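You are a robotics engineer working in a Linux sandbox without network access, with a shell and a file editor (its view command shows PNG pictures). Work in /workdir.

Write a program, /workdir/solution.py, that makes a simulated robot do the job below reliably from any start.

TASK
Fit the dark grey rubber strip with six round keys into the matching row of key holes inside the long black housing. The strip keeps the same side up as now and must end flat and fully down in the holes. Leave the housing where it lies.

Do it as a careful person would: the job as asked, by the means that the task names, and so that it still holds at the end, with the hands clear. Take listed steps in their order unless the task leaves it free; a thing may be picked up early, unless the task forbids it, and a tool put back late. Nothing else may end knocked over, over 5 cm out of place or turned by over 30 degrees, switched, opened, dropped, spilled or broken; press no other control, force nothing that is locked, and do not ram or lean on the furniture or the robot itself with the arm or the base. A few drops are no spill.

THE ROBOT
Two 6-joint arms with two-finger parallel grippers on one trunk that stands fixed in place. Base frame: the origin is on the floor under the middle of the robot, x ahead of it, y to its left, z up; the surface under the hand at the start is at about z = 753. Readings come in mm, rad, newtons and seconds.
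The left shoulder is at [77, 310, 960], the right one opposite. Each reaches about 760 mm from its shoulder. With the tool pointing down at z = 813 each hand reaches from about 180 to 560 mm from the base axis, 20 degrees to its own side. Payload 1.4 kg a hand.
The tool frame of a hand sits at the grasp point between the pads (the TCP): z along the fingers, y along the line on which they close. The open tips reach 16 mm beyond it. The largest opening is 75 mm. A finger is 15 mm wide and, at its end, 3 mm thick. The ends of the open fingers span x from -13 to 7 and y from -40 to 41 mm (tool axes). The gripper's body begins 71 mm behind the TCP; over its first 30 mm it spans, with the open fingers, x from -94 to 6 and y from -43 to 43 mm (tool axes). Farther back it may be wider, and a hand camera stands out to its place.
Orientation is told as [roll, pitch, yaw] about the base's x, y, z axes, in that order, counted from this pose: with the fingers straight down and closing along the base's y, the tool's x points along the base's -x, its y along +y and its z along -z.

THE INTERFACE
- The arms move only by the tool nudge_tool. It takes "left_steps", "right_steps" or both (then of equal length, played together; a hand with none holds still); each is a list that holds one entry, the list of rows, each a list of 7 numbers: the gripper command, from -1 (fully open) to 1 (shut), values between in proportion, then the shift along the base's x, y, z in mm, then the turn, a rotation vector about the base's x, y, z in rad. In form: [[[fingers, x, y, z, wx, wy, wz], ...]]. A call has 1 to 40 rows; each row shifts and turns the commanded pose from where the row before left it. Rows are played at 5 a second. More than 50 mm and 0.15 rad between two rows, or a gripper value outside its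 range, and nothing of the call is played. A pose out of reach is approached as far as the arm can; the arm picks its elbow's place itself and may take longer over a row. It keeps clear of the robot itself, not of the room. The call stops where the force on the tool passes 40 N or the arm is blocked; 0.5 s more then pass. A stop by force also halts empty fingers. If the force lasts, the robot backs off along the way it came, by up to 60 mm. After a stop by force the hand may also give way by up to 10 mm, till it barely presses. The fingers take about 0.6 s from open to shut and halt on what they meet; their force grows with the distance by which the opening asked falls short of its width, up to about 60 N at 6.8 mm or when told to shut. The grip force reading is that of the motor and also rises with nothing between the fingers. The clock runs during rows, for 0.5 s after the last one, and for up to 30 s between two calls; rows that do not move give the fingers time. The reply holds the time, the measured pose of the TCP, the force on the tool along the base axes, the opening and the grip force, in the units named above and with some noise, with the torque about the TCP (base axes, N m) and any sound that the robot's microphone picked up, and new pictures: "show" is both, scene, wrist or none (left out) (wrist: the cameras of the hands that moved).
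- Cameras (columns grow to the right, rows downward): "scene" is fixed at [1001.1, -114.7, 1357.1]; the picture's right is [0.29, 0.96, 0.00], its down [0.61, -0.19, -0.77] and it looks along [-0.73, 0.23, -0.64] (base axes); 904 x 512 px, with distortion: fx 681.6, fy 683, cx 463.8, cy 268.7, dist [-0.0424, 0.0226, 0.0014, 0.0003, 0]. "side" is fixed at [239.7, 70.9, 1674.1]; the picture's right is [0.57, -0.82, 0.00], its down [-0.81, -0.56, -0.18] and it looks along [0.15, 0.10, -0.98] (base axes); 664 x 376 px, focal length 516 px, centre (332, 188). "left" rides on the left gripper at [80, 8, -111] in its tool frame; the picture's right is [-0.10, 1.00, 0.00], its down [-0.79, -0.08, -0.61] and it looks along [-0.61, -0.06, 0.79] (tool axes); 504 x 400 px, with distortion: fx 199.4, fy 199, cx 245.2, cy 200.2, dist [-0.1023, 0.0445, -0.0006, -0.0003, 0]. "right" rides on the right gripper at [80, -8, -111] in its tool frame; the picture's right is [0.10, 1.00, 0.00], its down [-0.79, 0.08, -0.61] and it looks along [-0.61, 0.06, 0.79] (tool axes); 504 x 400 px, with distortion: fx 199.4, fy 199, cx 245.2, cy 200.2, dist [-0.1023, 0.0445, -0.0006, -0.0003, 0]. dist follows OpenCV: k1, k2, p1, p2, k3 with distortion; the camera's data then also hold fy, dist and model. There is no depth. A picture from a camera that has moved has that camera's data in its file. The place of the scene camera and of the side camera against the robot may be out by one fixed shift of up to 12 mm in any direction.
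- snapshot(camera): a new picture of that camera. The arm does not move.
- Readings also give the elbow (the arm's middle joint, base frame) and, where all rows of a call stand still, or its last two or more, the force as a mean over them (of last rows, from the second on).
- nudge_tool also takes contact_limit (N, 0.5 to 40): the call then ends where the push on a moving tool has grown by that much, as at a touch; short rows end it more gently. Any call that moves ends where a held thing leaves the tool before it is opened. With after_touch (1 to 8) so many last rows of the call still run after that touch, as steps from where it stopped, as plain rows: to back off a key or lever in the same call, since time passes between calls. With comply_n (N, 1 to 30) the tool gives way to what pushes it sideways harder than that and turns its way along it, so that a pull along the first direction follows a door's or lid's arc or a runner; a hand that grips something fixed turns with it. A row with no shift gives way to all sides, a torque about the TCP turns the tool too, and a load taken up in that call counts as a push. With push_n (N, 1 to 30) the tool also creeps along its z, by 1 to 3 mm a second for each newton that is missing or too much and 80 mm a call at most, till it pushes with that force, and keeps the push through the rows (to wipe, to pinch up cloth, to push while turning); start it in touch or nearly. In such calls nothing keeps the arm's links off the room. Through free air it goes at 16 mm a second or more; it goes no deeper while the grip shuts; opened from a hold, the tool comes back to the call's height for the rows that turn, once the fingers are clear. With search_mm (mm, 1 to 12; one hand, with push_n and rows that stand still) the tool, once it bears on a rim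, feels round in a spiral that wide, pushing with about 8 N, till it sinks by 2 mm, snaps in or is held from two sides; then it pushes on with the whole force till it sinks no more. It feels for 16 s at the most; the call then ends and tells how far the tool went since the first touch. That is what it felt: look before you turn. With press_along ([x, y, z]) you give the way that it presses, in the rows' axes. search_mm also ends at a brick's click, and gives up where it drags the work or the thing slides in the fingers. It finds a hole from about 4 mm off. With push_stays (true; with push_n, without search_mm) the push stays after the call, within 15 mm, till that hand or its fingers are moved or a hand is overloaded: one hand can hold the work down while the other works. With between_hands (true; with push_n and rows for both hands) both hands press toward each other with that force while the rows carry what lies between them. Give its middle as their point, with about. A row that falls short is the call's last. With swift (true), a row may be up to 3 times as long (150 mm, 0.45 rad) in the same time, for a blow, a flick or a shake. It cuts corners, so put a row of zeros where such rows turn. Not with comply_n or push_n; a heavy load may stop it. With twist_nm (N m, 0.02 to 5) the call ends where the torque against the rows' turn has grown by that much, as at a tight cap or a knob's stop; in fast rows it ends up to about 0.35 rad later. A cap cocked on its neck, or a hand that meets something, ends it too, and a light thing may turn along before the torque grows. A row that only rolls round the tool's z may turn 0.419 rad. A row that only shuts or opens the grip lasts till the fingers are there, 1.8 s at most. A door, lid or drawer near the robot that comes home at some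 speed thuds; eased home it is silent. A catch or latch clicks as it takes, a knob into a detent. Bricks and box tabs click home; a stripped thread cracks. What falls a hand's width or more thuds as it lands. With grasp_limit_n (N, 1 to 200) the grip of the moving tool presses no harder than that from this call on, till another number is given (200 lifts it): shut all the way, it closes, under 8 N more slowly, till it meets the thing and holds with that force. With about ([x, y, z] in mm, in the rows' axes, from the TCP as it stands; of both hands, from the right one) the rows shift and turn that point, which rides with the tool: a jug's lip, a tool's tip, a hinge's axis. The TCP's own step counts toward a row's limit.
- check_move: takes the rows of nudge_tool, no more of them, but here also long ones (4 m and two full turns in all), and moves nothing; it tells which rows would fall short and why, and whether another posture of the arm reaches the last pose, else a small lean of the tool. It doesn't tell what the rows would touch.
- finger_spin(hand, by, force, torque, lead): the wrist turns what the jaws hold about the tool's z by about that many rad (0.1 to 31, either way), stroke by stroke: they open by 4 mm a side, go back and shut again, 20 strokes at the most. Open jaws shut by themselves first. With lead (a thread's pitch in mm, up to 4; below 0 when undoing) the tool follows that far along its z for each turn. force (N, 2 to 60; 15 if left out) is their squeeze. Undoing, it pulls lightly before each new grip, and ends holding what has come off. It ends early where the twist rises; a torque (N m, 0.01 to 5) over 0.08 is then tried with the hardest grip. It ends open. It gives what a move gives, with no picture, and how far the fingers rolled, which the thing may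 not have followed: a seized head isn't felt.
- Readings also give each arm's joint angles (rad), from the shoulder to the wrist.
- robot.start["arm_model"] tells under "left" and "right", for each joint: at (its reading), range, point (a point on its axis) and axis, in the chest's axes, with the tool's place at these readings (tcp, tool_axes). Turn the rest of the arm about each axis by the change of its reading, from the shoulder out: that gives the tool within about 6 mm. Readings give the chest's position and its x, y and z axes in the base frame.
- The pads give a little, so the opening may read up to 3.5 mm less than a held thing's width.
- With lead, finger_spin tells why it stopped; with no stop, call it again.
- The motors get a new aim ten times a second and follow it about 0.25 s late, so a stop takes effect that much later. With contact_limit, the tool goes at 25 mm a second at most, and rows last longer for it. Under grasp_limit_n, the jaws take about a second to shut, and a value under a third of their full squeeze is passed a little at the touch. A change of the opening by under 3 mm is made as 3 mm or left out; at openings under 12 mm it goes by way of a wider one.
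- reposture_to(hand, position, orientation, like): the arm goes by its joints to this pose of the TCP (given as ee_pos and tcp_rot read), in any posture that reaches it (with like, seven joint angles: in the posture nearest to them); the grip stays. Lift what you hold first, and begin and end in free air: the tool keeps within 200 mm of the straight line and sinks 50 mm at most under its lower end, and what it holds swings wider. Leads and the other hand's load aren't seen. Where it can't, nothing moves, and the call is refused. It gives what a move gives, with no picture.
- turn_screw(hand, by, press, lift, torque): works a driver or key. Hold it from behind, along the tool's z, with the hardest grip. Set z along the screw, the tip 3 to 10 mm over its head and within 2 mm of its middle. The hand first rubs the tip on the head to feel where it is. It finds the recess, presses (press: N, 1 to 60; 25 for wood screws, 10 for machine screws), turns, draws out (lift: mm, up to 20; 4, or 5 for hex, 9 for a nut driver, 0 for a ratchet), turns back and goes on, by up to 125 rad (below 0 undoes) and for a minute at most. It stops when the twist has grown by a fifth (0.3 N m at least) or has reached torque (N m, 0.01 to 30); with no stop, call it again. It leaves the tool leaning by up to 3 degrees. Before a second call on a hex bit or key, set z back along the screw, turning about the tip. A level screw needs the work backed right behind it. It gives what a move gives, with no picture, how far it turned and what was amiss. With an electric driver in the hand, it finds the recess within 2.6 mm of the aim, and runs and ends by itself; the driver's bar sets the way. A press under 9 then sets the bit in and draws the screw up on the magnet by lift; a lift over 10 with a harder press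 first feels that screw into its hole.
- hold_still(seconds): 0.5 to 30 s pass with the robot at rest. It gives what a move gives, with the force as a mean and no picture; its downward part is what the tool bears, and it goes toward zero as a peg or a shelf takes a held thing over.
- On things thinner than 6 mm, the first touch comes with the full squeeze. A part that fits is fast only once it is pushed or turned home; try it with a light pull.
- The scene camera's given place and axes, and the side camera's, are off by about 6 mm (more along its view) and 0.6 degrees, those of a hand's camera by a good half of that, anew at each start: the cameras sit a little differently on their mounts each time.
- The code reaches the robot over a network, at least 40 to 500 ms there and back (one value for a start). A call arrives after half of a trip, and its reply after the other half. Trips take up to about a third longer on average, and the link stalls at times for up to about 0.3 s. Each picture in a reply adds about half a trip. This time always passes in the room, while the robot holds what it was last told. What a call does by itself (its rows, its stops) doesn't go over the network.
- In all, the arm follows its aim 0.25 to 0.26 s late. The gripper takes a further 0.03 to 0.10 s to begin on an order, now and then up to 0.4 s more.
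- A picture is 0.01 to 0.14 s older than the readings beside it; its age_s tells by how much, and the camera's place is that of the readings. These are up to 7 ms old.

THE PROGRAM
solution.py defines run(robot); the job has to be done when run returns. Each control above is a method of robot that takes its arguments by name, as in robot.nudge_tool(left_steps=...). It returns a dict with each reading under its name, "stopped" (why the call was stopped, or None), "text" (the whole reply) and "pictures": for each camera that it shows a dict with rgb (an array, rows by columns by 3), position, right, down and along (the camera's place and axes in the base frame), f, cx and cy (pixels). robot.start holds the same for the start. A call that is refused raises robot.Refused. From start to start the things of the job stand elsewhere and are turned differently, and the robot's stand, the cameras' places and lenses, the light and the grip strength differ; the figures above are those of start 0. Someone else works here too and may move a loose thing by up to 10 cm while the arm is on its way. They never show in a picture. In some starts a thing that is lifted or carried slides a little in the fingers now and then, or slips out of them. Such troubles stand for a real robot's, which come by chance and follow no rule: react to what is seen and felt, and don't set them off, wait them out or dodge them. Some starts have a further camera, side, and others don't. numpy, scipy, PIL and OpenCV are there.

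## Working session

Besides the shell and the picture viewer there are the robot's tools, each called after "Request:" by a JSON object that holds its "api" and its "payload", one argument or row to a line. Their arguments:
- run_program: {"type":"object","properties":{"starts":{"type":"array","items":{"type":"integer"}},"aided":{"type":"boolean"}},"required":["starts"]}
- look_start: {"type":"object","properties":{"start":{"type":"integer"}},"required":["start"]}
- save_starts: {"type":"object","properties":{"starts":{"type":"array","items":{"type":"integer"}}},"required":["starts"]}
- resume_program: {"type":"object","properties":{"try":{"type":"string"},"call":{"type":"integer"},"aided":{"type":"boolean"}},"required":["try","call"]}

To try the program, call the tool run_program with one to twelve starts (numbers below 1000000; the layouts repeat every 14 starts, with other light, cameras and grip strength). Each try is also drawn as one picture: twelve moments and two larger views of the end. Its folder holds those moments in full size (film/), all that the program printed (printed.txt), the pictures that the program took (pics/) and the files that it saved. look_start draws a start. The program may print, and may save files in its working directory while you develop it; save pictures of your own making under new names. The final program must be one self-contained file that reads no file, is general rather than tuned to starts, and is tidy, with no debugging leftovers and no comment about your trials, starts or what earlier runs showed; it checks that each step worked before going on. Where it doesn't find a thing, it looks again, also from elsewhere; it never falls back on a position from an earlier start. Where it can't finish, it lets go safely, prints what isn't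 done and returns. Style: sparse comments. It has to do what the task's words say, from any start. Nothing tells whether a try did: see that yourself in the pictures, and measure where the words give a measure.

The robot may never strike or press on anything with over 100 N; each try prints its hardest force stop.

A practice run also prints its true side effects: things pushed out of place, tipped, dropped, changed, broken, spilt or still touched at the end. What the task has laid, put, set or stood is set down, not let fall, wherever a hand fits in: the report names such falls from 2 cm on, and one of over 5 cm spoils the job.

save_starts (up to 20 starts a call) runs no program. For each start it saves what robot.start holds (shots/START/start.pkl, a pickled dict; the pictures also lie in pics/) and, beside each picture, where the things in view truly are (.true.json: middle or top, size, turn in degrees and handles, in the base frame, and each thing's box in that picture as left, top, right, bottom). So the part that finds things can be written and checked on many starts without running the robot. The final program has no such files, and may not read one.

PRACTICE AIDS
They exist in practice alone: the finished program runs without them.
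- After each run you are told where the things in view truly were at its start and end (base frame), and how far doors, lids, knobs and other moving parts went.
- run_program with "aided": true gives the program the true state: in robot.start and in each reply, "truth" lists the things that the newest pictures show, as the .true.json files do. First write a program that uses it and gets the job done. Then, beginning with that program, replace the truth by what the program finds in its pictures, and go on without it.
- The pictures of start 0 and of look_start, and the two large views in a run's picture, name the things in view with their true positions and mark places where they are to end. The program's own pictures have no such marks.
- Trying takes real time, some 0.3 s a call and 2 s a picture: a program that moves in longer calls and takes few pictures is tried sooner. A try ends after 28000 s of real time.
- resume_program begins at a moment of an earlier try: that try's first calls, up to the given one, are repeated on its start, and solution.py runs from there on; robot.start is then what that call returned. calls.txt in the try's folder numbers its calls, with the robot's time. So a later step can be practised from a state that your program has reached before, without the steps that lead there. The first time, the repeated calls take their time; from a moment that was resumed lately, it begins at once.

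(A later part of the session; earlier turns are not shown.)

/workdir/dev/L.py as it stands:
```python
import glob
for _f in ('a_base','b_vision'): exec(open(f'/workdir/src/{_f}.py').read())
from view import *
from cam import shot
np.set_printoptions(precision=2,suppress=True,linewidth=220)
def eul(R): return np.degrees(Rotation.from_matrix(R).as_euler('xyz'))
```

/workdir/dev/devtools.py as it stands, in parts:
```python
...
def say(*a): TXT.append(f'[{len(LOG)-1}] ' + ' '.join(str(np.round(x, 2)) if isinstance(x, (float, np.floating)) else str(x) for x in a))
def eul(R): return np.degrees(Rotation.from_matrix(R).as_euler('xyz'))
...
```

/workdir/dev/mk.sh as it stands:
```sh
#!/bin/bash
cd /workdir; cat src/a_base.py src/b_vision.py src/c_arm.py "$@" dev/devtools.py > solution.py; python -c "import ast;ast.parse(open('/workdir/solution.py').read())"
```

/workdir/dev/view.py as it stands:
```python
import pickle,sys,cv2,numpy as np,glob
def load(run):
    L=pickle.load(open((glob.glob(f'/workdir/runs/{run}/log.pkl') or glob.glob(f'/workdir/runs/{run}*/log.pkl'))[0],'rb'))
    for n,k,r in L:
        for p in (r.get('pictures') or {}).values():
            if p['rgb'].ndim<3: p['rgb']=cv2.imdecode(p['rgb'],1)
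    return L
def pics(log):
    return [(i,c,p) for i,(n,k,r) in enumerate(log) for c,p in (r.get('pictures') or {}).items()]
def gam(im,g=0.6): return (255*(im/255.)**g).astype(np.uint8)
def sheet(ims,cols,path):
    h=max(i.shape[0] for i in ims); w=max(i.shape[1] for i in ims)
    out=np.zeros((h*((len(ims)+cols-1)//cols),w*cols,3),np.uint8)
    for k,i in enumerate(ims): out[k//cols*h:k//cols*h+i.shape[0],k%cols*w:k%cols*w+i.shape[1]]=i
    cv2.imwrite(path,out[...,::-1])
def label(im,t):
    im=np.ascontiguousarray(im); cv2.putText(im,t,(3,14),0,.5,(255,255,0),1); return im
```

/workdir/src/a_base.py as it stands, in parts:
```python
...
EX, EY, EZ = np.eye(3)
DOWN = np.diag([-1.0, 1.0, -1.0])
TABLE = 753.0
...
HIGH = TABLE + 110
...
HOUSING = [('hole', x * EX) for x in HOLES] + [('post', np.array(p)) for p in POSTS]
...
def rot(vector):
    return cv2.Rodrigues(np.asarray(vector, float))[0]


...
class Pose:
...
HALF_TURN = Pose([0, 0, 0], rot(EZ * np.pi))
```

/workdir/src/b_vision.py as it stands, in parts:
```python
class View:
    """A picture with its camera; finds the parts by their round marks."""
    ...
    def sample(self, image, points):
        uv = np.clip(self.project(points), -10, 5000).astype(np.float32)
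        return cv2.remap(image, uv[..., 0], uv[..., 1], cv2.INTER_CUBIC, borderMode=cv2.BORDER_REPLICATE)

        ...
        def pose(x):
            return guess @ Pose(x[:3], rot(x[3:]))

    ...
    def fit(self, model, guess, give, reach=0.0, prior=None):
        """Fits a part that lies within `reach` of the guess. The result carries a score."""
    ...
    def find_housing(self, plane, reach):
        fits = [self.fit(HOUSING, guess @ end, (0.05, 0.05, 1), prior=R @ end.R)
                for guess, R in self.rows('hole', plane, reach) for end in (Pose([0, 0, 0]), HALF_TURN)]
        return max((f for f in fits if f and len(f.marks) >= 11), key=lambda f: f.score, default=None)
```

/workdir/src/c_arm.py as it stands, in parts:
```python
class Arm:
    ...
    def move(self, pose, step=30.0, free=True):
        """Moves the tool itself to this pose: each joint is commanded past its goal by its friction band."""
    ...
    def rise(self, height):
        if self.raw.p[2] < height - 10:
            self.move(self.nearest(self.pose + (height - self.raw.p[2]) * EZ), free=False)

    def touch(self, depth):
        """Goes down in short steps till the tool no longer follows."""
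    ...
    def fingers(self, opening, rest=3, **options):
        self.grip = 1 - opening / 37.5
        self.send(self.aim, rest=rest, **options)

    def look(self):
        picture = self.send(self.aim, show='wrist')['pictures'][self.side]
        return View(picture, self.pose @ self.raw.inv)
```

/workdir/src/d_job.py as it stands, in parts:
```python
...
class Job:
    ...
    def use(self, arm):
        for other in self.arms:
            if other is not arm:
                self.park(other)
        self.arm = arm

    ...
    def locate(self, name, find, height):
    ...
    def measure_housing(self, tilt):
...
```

Request:
{"api": "run_program", "payload": {
  "starts": [11,1],
  "aided": true
}}

```text
start 11: the program ran to its end; ended at 77 s after 57 calls; force stops 0; side effects: panel was pushed out of place; keys is still touched; panel is still touched; picture: runs/014_start11/film.png
truly, at the start (base frame, mm): silicone key strip middle [343.0, 102.0, 757.0], turned 25.0 degrees; key holes top [420.0, 12.0, 755.0], turned 0.0 degrees; inspection stamp middle [350.0, 235.0, 792.0], turned 0.0 degrees; lot card middle [316.0, -200.0, 761.0], turned -90.0 degrees; ink pad middle [485.0, 242.0, 761.0], turned -90.0 degrees; panel housing middle [420.0, -9.0, 768.0], turned 0.0 degrees; key strip tray middle [440.0, -200.0, 771.0], turned -92.0 degrees; tester mains plug middle [645.0, 288.0, 819.0], turned 0.0 degrees; circuit board middle [364.0, -357.0, 793.0], turned -135.0 degrees; circuit board middle [379.0, -349.0, 766.0], turned -105.0 degrees; circuit board middle [411.0, -346.0, 765.0], turned -149.0 degrees; circuit board middle [366.0, -376.0, 783.0], turned -93.0 degrees; circuit board middle [423.0, -354.0, 784.0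], turned -115.0 degrees; circuit board middle [446.0, -351.0, 772.0], turned 94.0 degrees; circuit board middle [393.0, -399.0, 774.0], turned -126.0 degrees; green tested bin middle [650.0, 70.0, 783.0], turned -91.0 degrees
truly, at the end (base frame, mm): silicone key strip middle [418.0, 14.0, 774.0], turned 0.0 degrees; key holes top [417.0, 15.0, 768.0], turned 0.0 degrees; panel housing middle [417.0, -5.0, 781.0], turned 0.0 degrees; circuit board middle [364.0, -357.0, 793.0], turned -135.0 degrees; key strip tray middle [440.0, -200.0, 771.0], turned -92.0 degrees; circuit board middle [366.0, -376.0, 783.0], turned -93.0 degrees; inspection stamp middle [350.0, 235.0, 792.0], turned 0.0 degrees; ink pad middle [485.0, 242.0, 761.0], turned -90.0 degrees; lot card middle [316.0, -200.0, 761.0], turned -90.0 degrees; circuit board middle [393.0, -399.0, 774.0], turned -126.0 degrees; green tested bin middle [650.0, 70.0, 783.0], turned -91.0 degrees; red reject bin middle [650.0, -55.0, 783.0], turned -89.0 degrees; circuit board middle [379.0, -349.0, 766.0], turned -105.0 degrees; circuit board middle [651.0, 70.0, 762.0], turned -3.0 degrees; circuit board middle [649.0, -56.0, 762.0], turned 3.0 degrees; circuit board middle [402.0, -423.0, 776.0], turned -39.0 degrees
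CRASH

start 1: the program ran to its end; ended at 67 s after 57 calls; force stops 0; side effects: panel was pushed out of place; panel is still touched; picture: runs/014_start1/film.png
truly, at the start (base frame, mm): silicone key strip middle [423.0, 28.0, 757.0], turned 18.0 degrees; key holes top [435.0, -105.0, 755.0], turned 167.0 degrees; lot card middle [366.0, -250.0, 761.0], turned -90.0 degrees; panel housing middle [440.0, -84.0, 768.0], turned 167.0 degrees; key strip tray middle [490.0, -250.0, 771.0], turned -92.0 degrees; inspection stamp middle [400.0, 185.0, 792.0], turned 0.0 degrees; circuit board middle [414.0, -407.0, 793.0], turned -135.0 degrees; circuit board middle [461.0, -396.0, 765.0], turned -149.0 degrees; circuit board middle [429.0, -399.0, 766.0], turned -105.0 degrees; circuit board middle [473.0, -404.0, 784.0], turned -115.0 degrees; circuit board middle [416.0, -426.0, 783.0], turned -93.0 degrees; circuit board middle [496.0, -401.0, 772.0], turned 94.0 degrees; circuit board middle [443.0, -449.0, 774.0], turned -126.0 degrees; circuit board middle [549.0, -396.0, 771.0], turned -84.0 degrees; circuit board middle [478.0, -469.0, 774.0], turned -139.0 degrees; ink pad middle [535.0, 192.0, 761.0], turned -90.0 degrees
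truly, at the end (base frame, mm): silicone key strip middle [436.0, -106.0, 782.0], turned -13.0 degrees; key holes top [434.0, -107.0, 771.0], turned 168.0 degrees; panel housing middle [438.0, -86.0, 784.0], turned 168.0 degrees; key strip tray middle [490.0, -250.0, 771.0], turned -92.0 degrees; lot card middle [366.0, -250.0, 761.0], turned -90.0 degrees; red reject bin middle [700.0, -105.0, 783.0], turned -89.0 degrees; circuit board middle [699.0, -106.0, 762.0], turned 3.0 degrees; green tested bin middle [700.0, 20.0, 783.0], turned -91.0 degrees; circuit board middle [461.0, -396.0, 765.0], turned -149.0 degrees; inspection stamp middle [400.0, 185.0, 792.0], turned 0.0 degrees; circuit board middle [496.0, -401.0, 772.0], turned 94.0 degrees; circuit board middle [701.0, 20.0, 762.0], turned -3.0 degrees; circuit board middle [429.0, -399.0, 766.0], turned -105.0 degrees; circuit board middle [473.0, -404.0, 784.0], turned -115.0 degrees; circuit board middle [414.0, -407.0, 793.0], turned -135.0 degrees; ink pad middle [535.0, 192.0, 761.0], turned -90.0 degrees
CRASH
```

```bash
cd /workdir/runs; for s in 11 1; do cat 014_start$s/log.txt | cut -c1-200; done
```

```text
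[1] located housing [426.6   24.13 748.63] [ 0.35  0.44 -0.09] n=19/19 rms=0.19 [ 194.8   78.9 1618.4]
[2] located strip [350.03 114.98 745.95] [  -0.      1.69 -154.65] n=6/6 rms=0.13 [ 194.8   78.9 1618.4]
[2] left 8.0
[5] housing [412.7   -4.13 766.27] [-4.   -0.4  -2.82] n=16/16 rms=0.18
[7] housing [412.73   1.87 765.81] [-0.57 -0.52 -2.85] n=14/14 rms=0.30
[7] lean [3.22 3.33 0.08]
[10] strip [337.43  95.92 764.3 ] [  -0.      1.5  -156.92] n=6/6 rms=0.11 T [343.0, 102.0, 757.0] 25.0 0 [753.0, 762.0] H [420.0, 12.0] 0.0
[12] strip [334.79  91.85 765.85] [ 0.   -0.66 22.7 ] n=6/6 rms=0.13 T [343.0, 102.0, 757.0] 25.0 0 [753.0, 762.0] H [420.0, 12.0] 0.0
[14] strip [335.02  91.15 766.02] [-0.   -0.88 22.76] n=6/6 rms=0.16 T [343.0, 102.0, 757.0] 25.0 0 [753.0, 762.0] H [420.0, 12.0] 0.0
[25] touch [-1.5 -2.6 -1.9 -2.1 -1.5 -2.3 -1.7 -0.9 -0.1 -0.2 -0.2]
[26] strip [335.24  91.61 765.48] [-0.   -0.89 22.83] n=6/6 rms=0.19 T [343.0, 102.0, 757.0] 25.0 0 [753.0, 762.0] H [420.0, 12.0] 0.0
[26] tip [ 6.78  0.   14.42]
[28] strip [336.51  92.71 767.19] [-0.   -0.63 23.09] n=6/6 rms=0.25 T [343.0, 102.0, 757.0] 25.0 0 [753.0, 762.0] H [420.0, 12.0] 0.0
[28] miss [-1.41  0.14 -1.1 ]
[30] strip [336.    92.94 766.89] [ 0.   -0.49 23.01] n=6/6 rms=0.17 T [343.0, 102.0, 757.0] 25.0 0 [753.0, 762.0] H [420.0, 12.0] 0.0
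[30] miss [ 0.96 -0.57  1.98]
[32] strip [335.59  92.54 765.73] [ 0.   -0.88 22.95] n=6/6 rms=0.13 T [343.0, 102.0, 757.0] 25.0 0 [753.0, 762.0] H [420.0, 12.0] 0.0
[32] miss [-0.32  0.1   1.55]
[34] strip [335.84  92.51 766.02] [ 0.   -0.76 22.92] n=6/6 rms=0.21 T [343.0, 102.0, 757.0] 25.0 0 [753.0, 762.0] H [420.0, 12.0] 0.0
[34] miss [ 1.02 -1.52  0.36]
[36] strip [335.66  91.88 766.75] [ 0.   -0.84 22.84] n=6/6 rms=0.16 T [343.0, 102.0, 757.0] 25.0 0 [753.0, 762.0] H [420.0, 12.0] 0.0
[36] miss [0.04 0.01 0.03]
[37] opening 15.4
[39] held [ 1.97 -0.77 11.92] [ 179.99   -6.67 -179.96] 15.4 5 T [343.0, 101.0, 798.0] 26.0 0 [794.0, 803.0] H [420.0, 12.0] 0.0
[41] held [ 3.05 -0.9   9.76] [ 179.97   -7.78 -179.75] 15.4 6 T [421.0, 38.0, 798.0] 0.0 1 [792.0, 803.0] H [420.0, 12.0] 0.0
[41]    rel [ 0.31 25.86 42.48] [-0.08  1.04 -0.56] off 26.41 | H [411.11   2.95 764.94] [ 0.07  0.1  -2.79] n=10/10 rms=0.27
[43] held [ 2.78 -0.91  9.93] [ 179.97   -7.88 -179.74] 15.4 6 T [419.0, 13.0, 794.0] 0.0 1 [789.0, 799.0] H [420.0, 12.0] 0.0
[43]    rel [-1.11  0.76 37.61] [0.07 0.28 0.23] off 1.49 | H [411.82   2.67 766.67] [ 0.26  0.23 -2.85] n=5/5 rms=0.17
[45] held [ 2.73 -0.61  9.76] [ 179.96   -8.02 -179.71] 15.4 6 T [419.0, 13.0, 778.0] 0.0 0 [773.0, 783.0] H [420.0, 12.0] 0.0
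[45]    rel [-0.69  0.48 21.83] [-0.18  0.17  0.05] off 0.87 | H [412.03   2.53 766.33] [ 0.23  0.09 -2.89] n=6/6 rms=0.19
[47] held [ 2.86 -0.82 10.03] [ 179.97   -7.86 -179.77] 15.4 6 T [419.0, 12.0, 770.0] 0.0 0 [765.0, 774.0] H [420.0, 12.0] 0.0
[47]    rel [-0.52  0.29 13.35] [-0.02  0.09  0.06] off 0.63 | H [411.68   2.16 766.13] [ 0.07  0.01 -2.96] n=6/7 rms=0.21
[49] held [ 3.   -1.11  9.69] [ 179.96   -8.05 -179.7 ] 15.4 6 T [421.0, 11.0, 761.0] 0.0 0 [757.0, 765.0] H [420.0, 12.0] 0.0
[49]    rel [ 0.8  -1.43  4.71] [ 0.32 -0.09 -0.02] off 1.65 | H [411.5    2.36 766.07] [-0.49  0.09 -2.89] n=6/6 rms=0.32
[51] held [ 2.8  -0.73  9.8 ] [ 179.96   -7.79 -179.72] 15.4 6 T [421.0, 11.0, 761.0] 0.0 0 [756.0, 766.0] H [420.0, 12.0] 0.0
[51]    rel [ 0.97 -1.43  4.53] [ 0.27 -0.4  -0.02] off 1.74 | H [413.19   4.23 767.16] [-0.84 -0.05 -2.65] n=6/6 rms=0.35
[53] held [ 2.55 -0.9   9.85] [ 179.97   -7.86 -179.76] 15.4 6 T [421.0, 11.0, 761.0] 0.0 1 [756.0, 766.0] H [420.0, 12.0] 0.0
[53]    rel [ 0.89 -1.41  4.64] [ 0.46 -0.32 -0.03] off 1.68 | H [413.3    4.74 766.23] [-1.31  0.01 -2.64] n=6/6 rms=0.35
[54] opening 16.5
[55]    rel [ 1.05 -1.44  4.41] [ 0.75 -0.38 -0.03] off 1.81 | H [413.46   4.77 766.2 ] [-1.71  0.   -2.67] n=6/6 rms=0.31
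[55] T [421.0, 11.0, 761.0] 0.0 1 [756.0, 765.0] H [420.0, 12.0] 0.0
[57] Traceback (most recent call last):
  File "solution.py", line 567, in run
    try: _run(Spy(robot))
         ~~~~^^^^^^^^^^^^
  File "solution.py", line 534, in run
    job.attempt()
    ~~~~~~~~~~~^^
  File "solution.py", line 523, in attempt
    self.insert()
    ~~~~~~~~~~~^^
  File "solution.py", line 511, in insert
    self.compare(view, strip)
    ~~~~~~~~~~~~^^^^^^^^^^^^^
  File "solution.py", line 480, in compare
    rel = flat_end(housing).inv @ strip
          ~~~~~~~~^^^^^^^^^
  File "solution.py", line 527, in flat_end
    return housing if housing.R[0, 0] > 0 else housing @ HALF_TURN
                      ^^^^^^^^^
AttributeError: 'NoneType' object has no attribute 'R'

[1] located housing [ 442.33 -103.76  754.4 ] [ -0.43  -0.6  167.25] n=21/21 rms=0.20 [ 138.7   -9.  1576.3]
[2] located strip [431.95  29.95 749.6 ] [   0.      1.07 -162.33] n=6/6 rms=0.08 [ 138.7   -9.  1576.3]
[2] right 8.0
[5] housing [ 435.94 -108.35  753.98] [  1.04  -1.06 173.93] n=19/19 rms=0.19
[7] housing [ 437.79 -105.82  754.39] [ -0.21   0.03 173.95] n=16/16 rms=0.20
[7] lean [ 0.13 -1.31  0.  ]
[10] strip [431.75  28.44 755.35] [ 0.   -2.02 24.33] n=6/6 rms=0.09 T [423.0, 28.0, 757.0] 18.0 0 [753.0, 762.0] H [435.0, -105.0] 167.0
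[12] strip [430.97  27.67 757.1 ] [ 0.   -1.04 24.2 ] n=6/6 rms=0.10 T [423.0, 28.0, 757.0] 18.0 0 [753.0, 762.0] H [435.0, -105.0] 167.0
[14] strip [429.47  28.6  757.51] [-0.   -0.87 24.39] n=6/6 rms=0.08 T [423.0, 28.0, 757.0] 18.0 0 [753.0, 762.0] H [435.0, -105.0] 167.0
[21] touch [-3.4 -1.2 -1.5 -1.9 -0.2  0.2 -0.2]
[22] strip [429.48  28.23 757.87] [ 0.   -0.64 24.28] n=6/6 rms=0.10 T [423.0, 28.0, 757.0] 18.0 0 [753.0, 762.0] H [435.0, -105.0] 167.0
[22] tip [ 7.81  0.01 21.75]
[24] strip [429.6   28.81 758.58] [-0.   -0.73 24.37] n=6/6 rms=0.17 T [423.0, 28.0, 757.0] 18.0 0 [753.0, 762.0] H [435.0, -105.0] 167.0
[24] miss [ 0.94 -0.33 -0.61]
[26] strip [429.63  29.1  757.84] [ 0.   -1.01 24.34] n=6/6 rms=0.11 T [423.0, 28.0, 757.0] 18.0 0 [753.0, 762.0] H [435.0, -105.0] 167.0
[26] miss [-0.41 -0.62 -0.27]
[27] opening 15.6
[29] held [ 1.9   0.07 15.29] [-179.97   -6.78  179.79] 15.6 6 T [424.0, 29.0, 796.0] 17.0 1 [791.0, 801.0] H [435.0, -105.0] 167.0
[31] held [ 2.15  0.32 14.73] [-179.97   -7.09  179.76] 15.6 6 T [432.0, -81.0, 790.0] -13.0 2 [784.0, 796.0] H [435.0, -105.0] 167.0
[31]    rel [-8.87 22.15 34.83] [-0.82  1.25 -0.31] off 24.14 | H [ 441.79 -106.81  754.77] [ -0.11   0.07 173.85] n=8/8 rms=0.28
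[33] held [ 2.51  0.36 14.9 ] [-179.97   -7.13  179.75] 15.6 6 T [435.0, -106.0, 791.0] -13.0 1 [785.0, 796.0] H [435.0, -105.0] 167.0
[33]    rel [ 0.12 -1.45 34.44] [-0.66  0.56  0.11] off 1.57 | H [ 438.16 -107.3   755.27] [ -0.18  -0.14 173.7 ] n=6/6 rms=0.14
[35] held [ 2.33  0.32 14.5 ] [-179.97   -7.27  179.77] 15.6 6 T [437.0, -105.0, 782.0] -13.0 0 [778.0, 787.0] H [435.0, -105.0] 167.0
[35]    rel [ 1.4  -0.03 25.84] [ 0.27 -0.38  0.18] off 1.42 | H [ 437.34 -106.25  755.19] [ -0.05  -0.2  173.8 ] n=6/6 rms=0.13
[37] held [ 2.35  0.49 14.48] [-179.97   -7.2   179.73] 15.6 6 T [436.0, -105.0, 778.0] -13.0 0 [774.0, 783.0] H [435.0, -105.0] 167.0
[37]    rel [ 0.36 -0.52 21.96] [ 0.2  -0.08 -0.24] off 0.84 | H [ 437.04 -105.67  755.18] [  0.05  -0.18 173.9 ] n=6/6 rms=0.14
[39] held [ 2.52  0.43 14.77] [-179.98   -7.05  179.82] 15.6 6 T [436.0, -106.0, 770.0] -13.0 0 [765.0, 775.0] H [435.0, -105.0] 167.0
[39]    rel [ 1.46  0.54 12.18] [-0.96 -1.22 -0.2 ] off 1.65 | H [ 436.15 -107.03  756.48] [ -1.    -1.16 173.84] n=6/6 rms=0.35
[41] held [ 2.54  0.55 14.75] [-179.97   -7.12  179.76] 15.6 6 T [436.0, -104.0, 770.0] -12.0 2 [764.0, 776.0] H [435.0, -105.0] 167.0
[41]    rel [ 0.62  0.61 13.04] [0.89 0.51 0.89] off 1.61 | H [ 437.91 -107.13  755.53] [ -0.26  -0.36 173.68] n=6/6 rms=0.20
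[43] held [ 2.59  0.34 14.63] [-179.97   -7.09  179.75] 15.6 6 T [436.0, -105.0, 769.0] -13.0 1 [763.0, 774.0] H [435.0, -105.0] 167.0
[43]    rel [ 1.26  0.82 11.22] [-0.18 -0.5  -0.29] off 1.68 | H [ 436.51 -106.61  756.76] [ -0.8   -0.88 173.84] n=6/6 rms=0.18
[45] held [ 2.7   0.55 14.42] [-179.98   -7.08  179.82] 15.6 6 T [437.0, -104.0, 772.0] -13.0 1 [766.0, 778.0] H [435.0, -105.0] 167.0
[45]    rel [ 1.41  1.56 15.41] [ 0.81  0.35 -0.04] off 2.13 | H [ 437.97 -107.19  755.77] [ -0.24  -0.14 173.79] n=6/6 rms=0.18
[47] held [ 2.41  0.48 14.8 ] [-179.97   -7.05  179.79] 15.6 6 T [437.0, -105.0, 770.0] -13.0 1 [766.0, 775.0] H [435.0, -105.0] 167.0
[47]    rel [ 2.07  0.46 13.87] [ 0.19 -0.13 -0.02] off 2.13 | H [ 437.28 -106.59  755.55] [ -0.12  -0.07 173.92] n=6/6 rms=0.13
[49] held [ 2.28  0.26 14.99] [-179.98   -6.88  179.83] 15.6 6 T [437.0, -105.0, 766.0] -13.0 1 [761.0, 770.0] H [435.0, -105.0] 167.0
[49]    rel [2.29 1.44 8.12] [-0.04 -1.33  0.02] off 2.7 | H [ 436.59 -107.2   755.74] [ -0.46  -0.77 173.86] n=6/6 rms=0.33
[51] held [ 2.37  0.49 14.78] [ 179.99   -6.47 -179.87] 15.6 6 T [437.0, -105.0, 766.0] -13.0 0 [761.0, 770.0] H [435.0, -105.0] 167.0
[51]    rel [2.06 1.35 8.75] [-0.16 -0.79 -0.05] off 2.5 | H [ 437.46 -107.79  755.61] [ -0.48  -0.55 173.69] n=5/5 rms=0.15
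[53] held [ 2.36  0.47 14.96] [ 179.99   -6.32 -179.92] 15.6 6 T [437.0, -105.0, 766.0] -13.0 0 [761.0, 770.0] H [435.0, -105.0] 167.0
[53]    rel [2.07 1.36 8.66] [-0.08 -0.83 -0.07] off 2.52 | H [ 437.51 -108.    755.31] [ -0.51  -0.45 173.65] n=4/4 rms=0.09
[54] opening 16.9
[55]    rel [2.21 1.71 8.34] [-0.3  -1.06 -0.03] off 2.82 | H [ 437.43 -108.48  755.42] [ -0.72  -0.59 173.69] n=4/4 rms=0.10
[55] T [437.0, -105.0, 766.0] -13.0 1 [761.0, 770.0] H [435.0, -105.0] 167.0
[57] Traceback (most recent call last):
  File "solution.py", line 567, in run
    try: _run(Spy(robot))
         ~~~~^^^^^^^^^^^^
  File "solution.py", line 534, in run
    job.attempt()
    ~~~~~~~~~~~^^
  File "solution.py", line 523, in attempt
    self.insert()
    ~~~~~~~~~~~^^
  File "solution.py", line 511, in insert
    self.compare(view, strip)
    ~~~~~~~~~~~~^^^^^^^^^^^^^
  File "solution.py", line 480, in compare
    rel = flat_end(housing).inv @ strip
          ~~~~~~~~^^^^^^^^^
  File "solution.py", line 527, in flat_end
    return housing if housing.R[0, 0] > 0 else housing @ HALF_TURN
                      ^^^^^^^^^
AttributeError: 'NoneType' object has no attribute 'R'
```

```bash
cd /workdir/dev; python -c "
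from L import *
ims=[]
for s,side in ((11,'left'),(1,'right')):
    L=load(f'014_start{s}')
    for i,(n,k,r) in enumerate(L):
        if i>=(44 if s==11 else 34) and n=='nudge_tool' and (not r['pictures'] or i>52): print(i,r[side+'_ee_pos'],np.degrees(r[side+'_tcp_rot']),r[side+'_force'],r[side+'_opening'],r[side+'_gripper_force'], np.sum(k[side+'_steps'][0],0)[1:4])
    P=pics(L)
    for i,c,p in P:
        if i in ((47,53,57) if s==11 else (39,53,57)): ims.append(label(cv2.resize(gam(p['rgb'][70:270,150:350],.5),None,fx=2.5,fy=2.5,interpolation=cv2.INTER_CUBIC),f'{s} {i}'))
sheet(ims,3,'/tmp/a.png')
print(L[54][2]['text'])
"
```

```text
44 [413.9, 3.1, 799.0] [-4.7  -8.48 -2.01] [4.1, -4.0, 1.8] 15.4 11.2 [ -0.8    0.53 -18.47]
46 [413.1, 3.5, 789.7] [-4.58 -8.42 -1.89] [-1.5, 0.4, 2.2] 15.4 11.2 [-0.47 -0.2  -9.56]
48 [414.0, 2.2, 780.6] [-4.81 -8.71 -1.89] [-0.6, 1.1, 3.4] 15.4 10.4 [ -0.23  -0.26 -11.22]
50 [415.5, 3.6, 781.8] [-5.21 -8.88 -1.6 ] [3.5, -3.3, 0.1] 15.4 10.8 [ 5.59  0.02 11.01]
52 [415.3, 4.4, 780.9] [-5.5  -8.82 -1.6 ] [-1.4, 0.8, 3.0] 15.4 11.5 [ -2.31   4.54 -10.16]
53 [415.3, 4.4, 781.0] [-5.5  -8.82 -1.6 ] [-0.6, 0.6, 2.5] 15.4 10.7 [0. 0. 0.]
54 [415.4, 4.2, 781.1] [-5.61 -8.82 -1.49] [-1.2, 1.1, 2.5] 16.5 0.1 [0. 0. 0.]
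55 [415.4, 4.2, 781.1] [-5.61 -8.82 -1.49] [-1.2, -0.1, 1.7] 16.5 0.1 [0. 0. 0.]
56 [412.9, 7.5, 795.6] [-4.98 -8.08 -1.72] [3.8, -3.1, -2.7] 16.5 0.1 [ 5.29 -4.25 35.63]
57 [412.8, 7.4, 795.4] [-4.98 -8.08 -1.72] [0.4, -0.9, -3.8] 16.5 0.0 [0. 0. 0.]
34 [439.3, -106.8, 795.8] [-0.52 -6.42 -6.19] [0.5, -0.1, 1.5] 15.6 11.9 [ -5.52   1.68 -22.62]
36 [437.9, -106.8, 791.7] [-0.8  -6.13 -6.53] [-1.8, -1.9, 1.6] 15.6 12.1 [-0.72  0.76 -2.15]
38 [438.5, -107.4, 783.6] [-0.8  -6.07 -6.47] [0.6, 0.7, 2.1] 15.6 12.5 [-0.66 -0.96 -9.92]
40 [438.5, -106.8, 783.1] [ 0.29 -5.1  -5.61] [-7.7, -2.7, -0.2] 15.6 12.4 [5.56 0.45 5.42]
42 [438.9, -106.8, 782.9] [-0.23 -5.67 -6.7 ] [6.1, 2.4, -1.9] 15.6 12.7 [-1.71 -0.    6.08]
44 [440.1, -106.8, 785.5] [ 0.23 -5.56 -6.47] [-3.1, -1.0, -2.5] 15.6 12.5 [5.37 1.7  5.36]
46 [439.9, -106.9, 784.4] [-0.52 -6.07 -6.25] [5.1, 2.5, -0.3] 15.6 12.4 [-4.03 -2.04 -5.43]
48 [439.4, -106.5, 779.0] [-0.4  -6.42 -6.25] [0.2, 0.1, 4.4] 15.6 12.1 [ -6.1   -1.94 -22.32]
50 [440.3, -107.5, 779.2] [-0.52 -5.67 -6.3 ] [-9.1, -4.2, 3.6] 15.6 12.7 [4.13 1.47 4.49]
52 [440.3, -107.6, 779.1] [-0.52 -5.67 -6.3 ] [0.1, 0.4, 6.0] 15.6 12.3 [-3.59 -2.96 -4.33]
53 [440.3, -107.6, 779.1] [-0.4  -5.67 -6.3 ] [0.9, 0.7, 5.1] 15.6 11.8 [0. 0. 0.]
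54 [440.3, -107.5, 779.0] [-0.4  -5.67 -6.19] [-0.2, 0.0, 5.4] 16.9 0.0 [0. 0. 0.]
55 [440.3, -107.5, 779.0] [-0.4  -5.67 -6.13] [0.9, 1.3, 5.7] 16.9 0.0 [0. 0. 0.]
56 [439.6, -108.8, 796.1] [-0.52 -5.39 -5.9 ] [0.8, 0.6, -3.9] 16.9 0.0 [10.54  4.92 41.65]
57 [439.6, -108.8, 796.0] [-0.52 -5.39 -5.9 ] [1.2, 1.4, -3.7] 16.9 0.1 [0. 0. 0.]
time_s: 62.5
left_ee_pos: [261.5, 403.2, 979.7]
left_tcp_rot: [0.009, 0.001, 0.002]
left_force: [-1.7, 0.0, -0.5]
left_mean force: [-1.3, -0.7, -0.51]
left_torque: [0.01, 0.06, 0.01]
left_opening: 74.9
left_gripper_force: 0.1
left_joint angles: [-0.394, -0.023, 0.0, 1.85, 1.312, 1.58, -0.393]
left_elbow: [72.9, 305.0, 1224.0]
right_ee_pos: [440.3, -107.5, 779.0]
right_tcp_rot: [-0.007, -0.099, -0.108]
right_force: [-0.2, 0.0, 5.4]
right_mean force: [0.24, 0.12, 5.26]
right_torque: [-0.06, -0.01, -0.06]
right_opening: 16.9
right_gripper_force: 0.0
right_joint angles: [0.438, 0.848, 0.0, 1.424, 0.789, 1.628, 0.543]
right_elbow: [257.0, -208.1, 1135.0]
right joints allow a turn about the tool's z of: [1.396, -2.618]
chest position: [-0.2, 0.1, 960.0]
chest axes: [[1.0, 0.0, 0.0001], [0.0, 1.0, 0.0], [-0.0001, 0.0, 1.0]]
```

View /tmp/a.png

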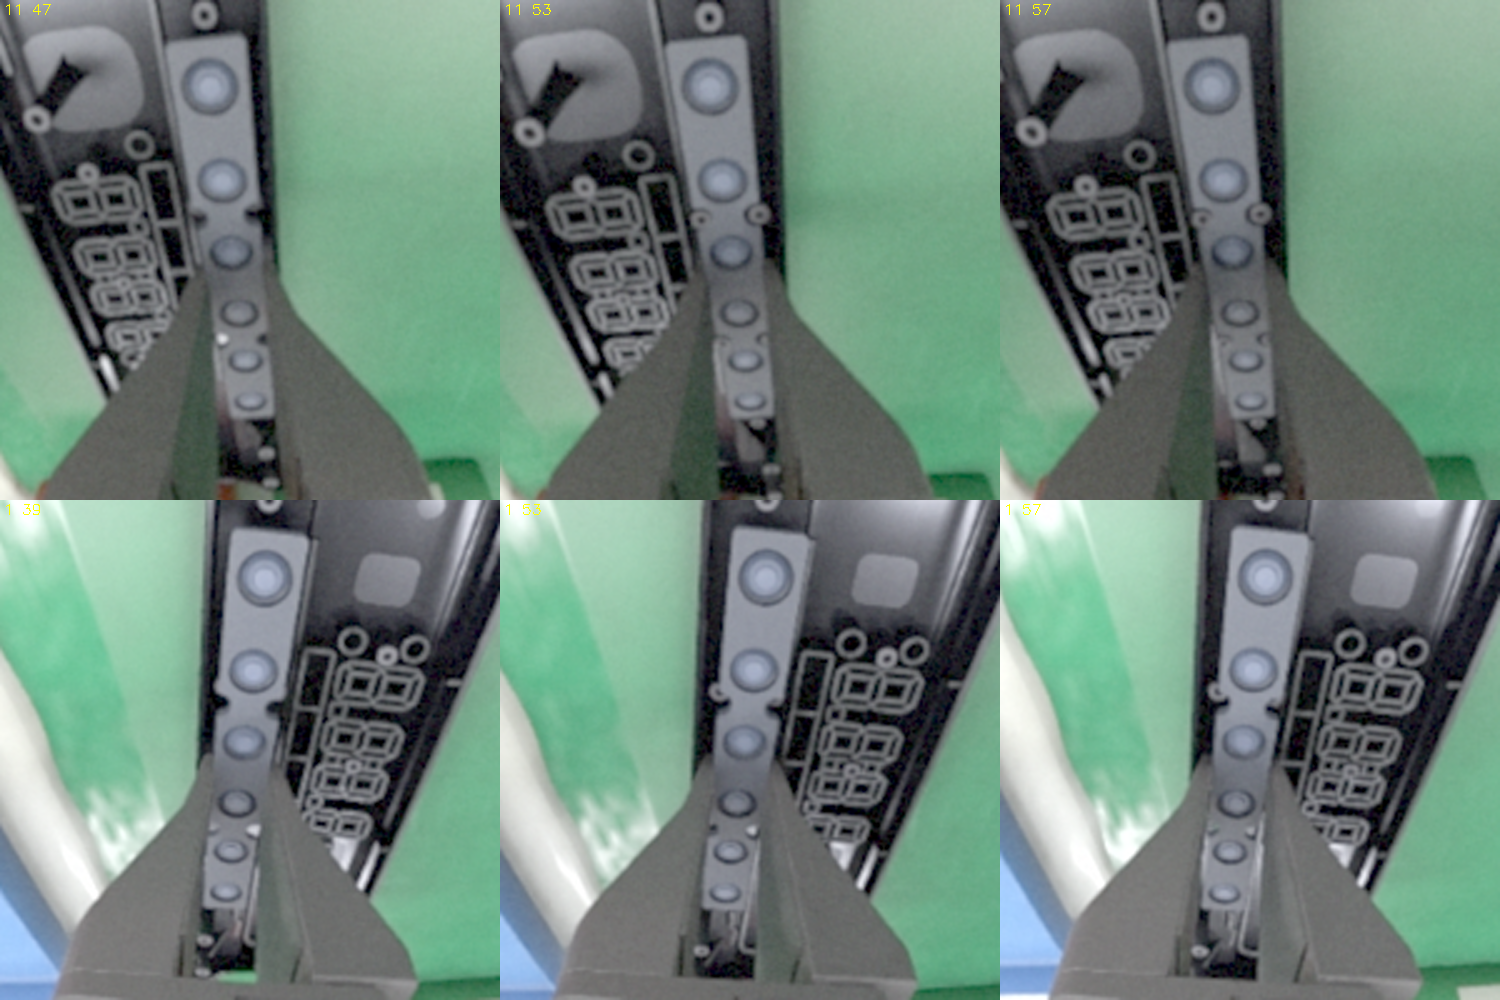

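```bash
cd /workdir/dev; cat > x2.py <<'EOF'

def run(robot):
    job = Job(robot)
    job.housing = job.locate('housing', View.find_housing, TABLE + 7)
    arm = job.arms[0]; job.use(arm); tilt = np.radians(8)
    job.measure_housing(tilt)
    arm.tip = np.array([6.78, -0.85, 14.42])
    hand = rot(-EY * tilt) @ DOWN
    def see():
        h = arm.look().fit(HOUSING, arm.housing, (0.007, 0.007, 0.02), 8); arm.housing = h
        return h.inv @ (arm.pose @ arm.tip), eul(h.R.T @ arm.pose.R @ hand.T)
    def go(x, y, z, n=3):
        for k in range(n):
            arm.move(arm.housing @ Pose(np.array([x - 4, y, z]) - hand @ arm.tip, hand), step=10)
            t, e = see()
            if abs(t[2] - z) < .6 and abs(t[1] - y) < 1: break
        return t
    arm.fingers(8)
    for x in (0, -45, 45):
        go(x, 0, 30); go(x, 0, 12)
        for z in (8.5, 6.5, 4.5, 2.8, 1.2):
            t = go(x, 0, z)
            arm.fingers(22, rest=5, grasp_limit_n=10); o = arm.opening; t2, e = see()
            arm.fingers(8, rest=4)
            say(x, z, 'before', t, 'open', o, 'at', t2, e, 'closed', arm.opening)
        arm.touch(8); say('floor', see())
        arm.move(arm.pose + 25 * EZ, free=False)
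    go(0, 0, 30); go(0, 0, 12); go(0, 0, 2)
    for lim in (10, 3, 1):
        arm.fingers(22, rest=8, grasp_limit_n=lim); say('limit', lim, arm.opening); arm.fingers(8, rest=8)
    arm.move(arm.pose + 50 * EZ, free=False)
    for o in (20, 15, 16, 17, 18, 19, 17, 16.5, 0, 16.5, 14, 16.5):
        arm.fingers(o, rest=4, grasp_limit_n=10); say('asked', o, arm.opening)
EOF
./mk.sh src/d_job.py dev/x2.py
```

```text
(no output)
```

Request:
{"api": "run_program", "payload": {
  "starts": [11]
}}

```text
start 11: the program ran to its end; ended at 348 s after 214 calls; force stops 0; side effects: none; picture: runs/015_start11/film.png
truly, at the start (base frame, mm): silicone key strip middle [343.0, 102.0, 757.0], turned 25.0 degrees; key holes top [420.0, 12.0, 755.0], turned 0.0 degrees; inspection stamp middle [350.0, 235.0, 792.0], turned 0.0 degrees; lot card middle [316.0, -200.0, 761.0], turned -90.0 degrees; ink pad middle [485.0, 242.0, 761.0], turned -90.0 degrees; panel housing middle [420.0, -9.0, 768.0], turned 0.0 degrees; key strip tray middle [440.0, -200.0, 771.0], turned -92.0 degrees; tester mains plug middle [645.0, 288.0, 819.0], turned 0.0 degrees; circuit board middle [364.0, -357.0, 793.0], turned -135.0 degrees; circuit board middle [379.0, -349.0, 766.0], turned -105.0 degrees; circuit board middle [411.0, -346.0, 765.0], turned -149.0 degrees; circuit board middle [366.0, -376.0, 783.0], turned -93.0 degrees; circuit board middle [423.0, -354.0, 784.0], turned -115.0 degrees; circuit board middle [446.0, -351.0, 772.0], turned 94.0 degrees; circuit board middle [393.0, -399.0, 774.0], turned -126.0 degrees; green tested bin middle [650.0, 70.0, 783.0], turned -91.0 degrees
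truly, at the end (base frame, mm): silicone key strip middle [343.0, 102.0, 757.0], turned 25.0 degrees; key holes top [423.0, 46.0, 755.0], turned -3.0 degrees; panel housing middle [422.0, 25.0, 768.0], turned -3.0 degrees; circuit board middle [364.0, -357.0, 793.0], turned -135.0 degrees; inspection stamp middle [350.0, 235.0, 792.0], turned 0.0 degrees; circuit board middle [366.0, -376.0, 783.0], turned -93.0 degrees; ink pad middle [485.0, 242.0, 761.0], turned -90.0 degrees; green tested bin middle [650.0, 70.0, 783.0], turned -91.0 degrees; circuit board middle [393.0, -399.0, 774.0], turned -126.0 degrees; circuit board middle [379.0, -349.0, 766.0], turned -105.0 degrees; circuit board middle [651.0, 70.0, 762.0], turned -3.0 degrees; key strip tray middle [440.0, -200.0, 771.0], turned -92.0 degrees; circuit board middle [402.0, -423.0, 776.0], turned -39.0 degrees; circuit board middle [423.0, -354.0, 784.0], turned -115.0 degrees; red reject bin middle [650.0, -55.0, 783.0], turned -89.0 degrees; circuit board middle [428.0, -419.0, 774.0], turned -139.0 degrees
```

```bash
cd /workdir/runs; cat 015_start11/log.txt | cut -c1-200
```

```text
[1] located housing [426.57  24.14 748.75] [ 0.35  0.46 -0.09] n=19/19 rms=0.19 [ 194.8   78.9 1618.4]
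[4] housing [412.79  -3.91 766.26] [-4.11 -0.35 -2.76] n=16/16 rms=0.20
[6] housing [412.88   1.94 766.01] [-0.37 -0.68 -2.87] n=13/13 rms=0.22
[6] lean [3.08 3.37 0.07]
[23] 0 8.5 before [-2.43 -1.53 10.82] open 22.0 at [-2.37 -2.61 10.72] [0.49 0.07 0.21] closed 8.6
[32] 0 6.5 before [-2.92 -0.29  8.36] open 21.6 at [-3.46 -3.21  6.86] [ 0.11 -0.04  0.59] closed 7.0
[41] 0 4.5 before [-4.27  0.57  2.58] open 17.8 at [-4.29 -1.42  2.35] [ 1.71  0.13 -0.11] closed 7.7
[50] 0 2.8 before [-4.28 -0.09  2.34] open 17.6 at [-4.34 -1.72  2.5 ] [ 0.55 -0.    0.24] closed 7.0
[57] 0 1.2 before [-4.05 -0.45  1.02] open 16.9 at [-3.82 -1.39  1.18] [0.66 0.01 0.15] closed 6.8
[61] touch [-0.2 -0.7 -0.5  0. ]
[62] floor (array([-2.3 , -1.07, -0.03]), array([ 1.02, -0.38,  0.11]))
[82] -45 8.5 before [-48.8   -0.51   8.92] open 22.0 at [-48.04  -3.33   9.02] [-0.27 -0.14  0.7 ] closed 9.7
[91] -45 6.5 before [-48.17  -0.4    6.31] open 21.8 at [-47.79  -3.44   5.89] [ 0.01 -0.21  0.89] closed 9.5
[98] -45 4.5 before [-49.15  -0.23   4.18] open 22.4 at [-48.87  -3.75   4.11] [ 0.47 -0.3   0.9 ] closed 10.3
[107] -45 2.8 before [-49.92   0.26   1.61] open 21.8 at [-49.72  -4.46   1.3 ] [-0.19 -0.19  1.03] closed 9.7
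[114] -45 1.2 before [-49.53   0.75   1.44] open 21.6 at [-48.89  -4.11   1.08] [-0.11  0.08  1.34] closed 9.2
[118] touch [-0.2 -0.9 -0.1 -0.1]
[119] floor (array([-48.61,  -4.16,  -0.58]), array([-0.1 ,  0.14,  1.25]))
[139] 45 8.5 before [39.92  0.3   8.16] open 22.2 at [39.71 -3.32  8.47] [ 0.    0.49 -0.79] closed 8.6
[148] 45 6.5 before [41.96  1.85  6.05] open 22.4 at [41.85 -3.79  5.83] [ 0.13  0.06 -1.18] closed 9.9
[157] 45 4.5 before [41.53  0.78  0.52] open 16.7 at [41.31 -1.44  0.61] [ 0.65  0.45 -0.61] closed 6.6
[166] 45 2.8 before [42.05  1.07  1.27] open 16.9 at [41.8  -1.34  1.57] [ 0.96  0.3  -0.62] closed 8.1
[171] 45 1.2 before [40.29 -0.94  0.71] open 16.5 at [40.   -1.53  0.57] [ 0.25  0.11 -0.11] closed 8.1
[175] touch [-0.2 -0.1 -0.1 -0.6]
[176] floor (array([42.07, -3.4 ,  0.62]), array([-0.74, -0.78,  0.2 ]))
[196] limit 10 17.6
[198] limit 3 17.6
[200] limit 1 21.8
[203] asked 20 19.8
[204] asked 15 15.6
[205] asked 16 15.6
[206] asked 17 15.6
[207] asked 18 18.7
[208] asked 19 18.7
[209] asked 17 18.7
[210] asked 16.5 15.6
[211] asked 0 0.0
[212] asked 16.5 16.1
[213] asked 14 13.0
[214] asked 16.5 16.1
```

```bash
cd /workdir/dev; cat > t5.py <<'EOF'
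from L import *
ims=[]
for run,idx in (('015_start11',6),('014_start1',7),('013_start2',5)):
    L=load(run); p=list(L[idx][2]['pictures'].values())[0]; v=View(p)
    h=v.find_housing(Pose([430,-40,762]),200)
    xs=np.arange(-100,100,.125); ys=np.arange(16,-30,-.125)
    X=np.stack(np.broadcast_arrays(xs[None],ys[:,None],4.5),-1)
    im=np.ascontiguousarray(gam(v.sample(p['rgb'],h@X),.45))
    for x in range(-90,100,10):
        u=int((x+100)*8); cv2.line(im,(u,350),(u,367),(255,255,0),1); cv2.putText(im,str(x),(u+2,364),0,.4,(255,255,0))
    for y in range(-20,20,10):
        u=int((16-y)*8); cv2.line(im,(0,u),(15,u),(255,255,0),1); cv2.putText(im,str(y),(16,u+4),0,.4,(255,255,0))
    ims.append(im)
sheet(ims,1,'/tmp/a.png')
EOF
python t5.py
```

```text
(no output)
```

View /tmp/a.png

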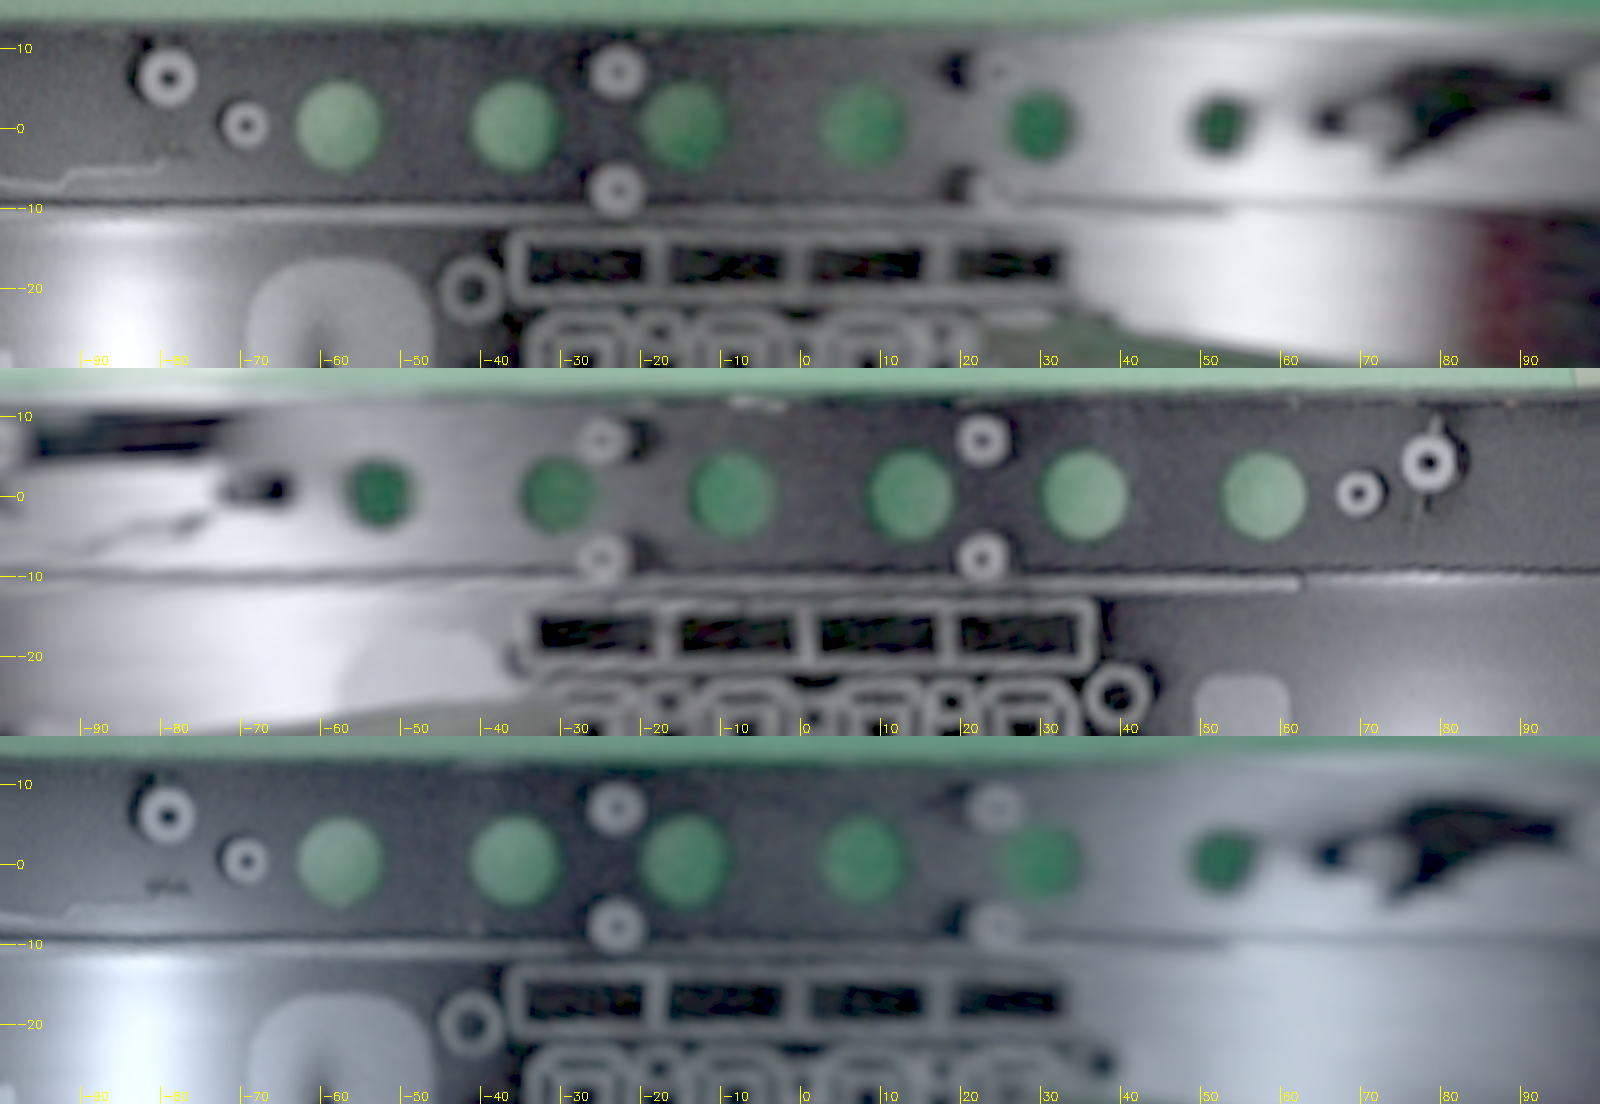

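```bash
cd /workdir/dev; cat > x2.py <<'EOF'

def run(robot):
    job = Job(robot)
    job.housing = job.locate('housing', View.find_housing, TABLE + 7)
    flip = job.housing.R[0, 0] < 0
    arm = job.arms[int(flip)]; job.use(arm); tilt = np.radians(8)
    job.measure_housing(tilt)
    arm.tip = np.array([7.81, 0.4, 21.75] if flip else [6.78, -0.85, 14.42])
    hand = rot(-EY * tilt) @ DOWN
    def see():
        h = arm.look().fit(HOUSING, arm.housing, (0.007, 0.007, 0.02), 8); arm.housing = h
        return h.inv @ (arm.pose @ (arm.tip - [7, 0, 0])), len(h.marks)
    def go(x, y, z, n=3):
        for k in range(n):
            arm.move(arm.housing @ Pose([x, y, 0]) @ (HALF_TURN if flip else Pose([0, 0, 0])) @ Pose(np.array([-7, 0, z]) - hand @ arm.tip, hand), step=10)
            t, e = see()
            if abs(t[2] - z - 1) < .8 and abs(t[1] - y) < 1: break
        return t
    arm.fingers(8)
    for x in (-58, -52, -46, -40, -35, 38, 50, 56, 62):
        if x in (-58, 38): go(x, 0, 30, 1)
        go(x, 0, 9, 1)
        t = go(x, 0, 1.2)
        arm.fingers(21, rest=5, grasp_limit_n=10); o = arm.opening; t2, e = see()
        arm.fingers(8, rest=4)
        say(x, 'before', t, 'open', o, 'at', t2, e, 'wall', o / 2 + t2[1], 'inner', o / 2 - t2[1])
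        arm.move(arm.pose + (25 if x == -35 else 8) * EZ, free=False)
    arm.rise(HIGH)
EOF
./mk.sh src/d_job.py dev/x2.py
```

```text
(no output)
```

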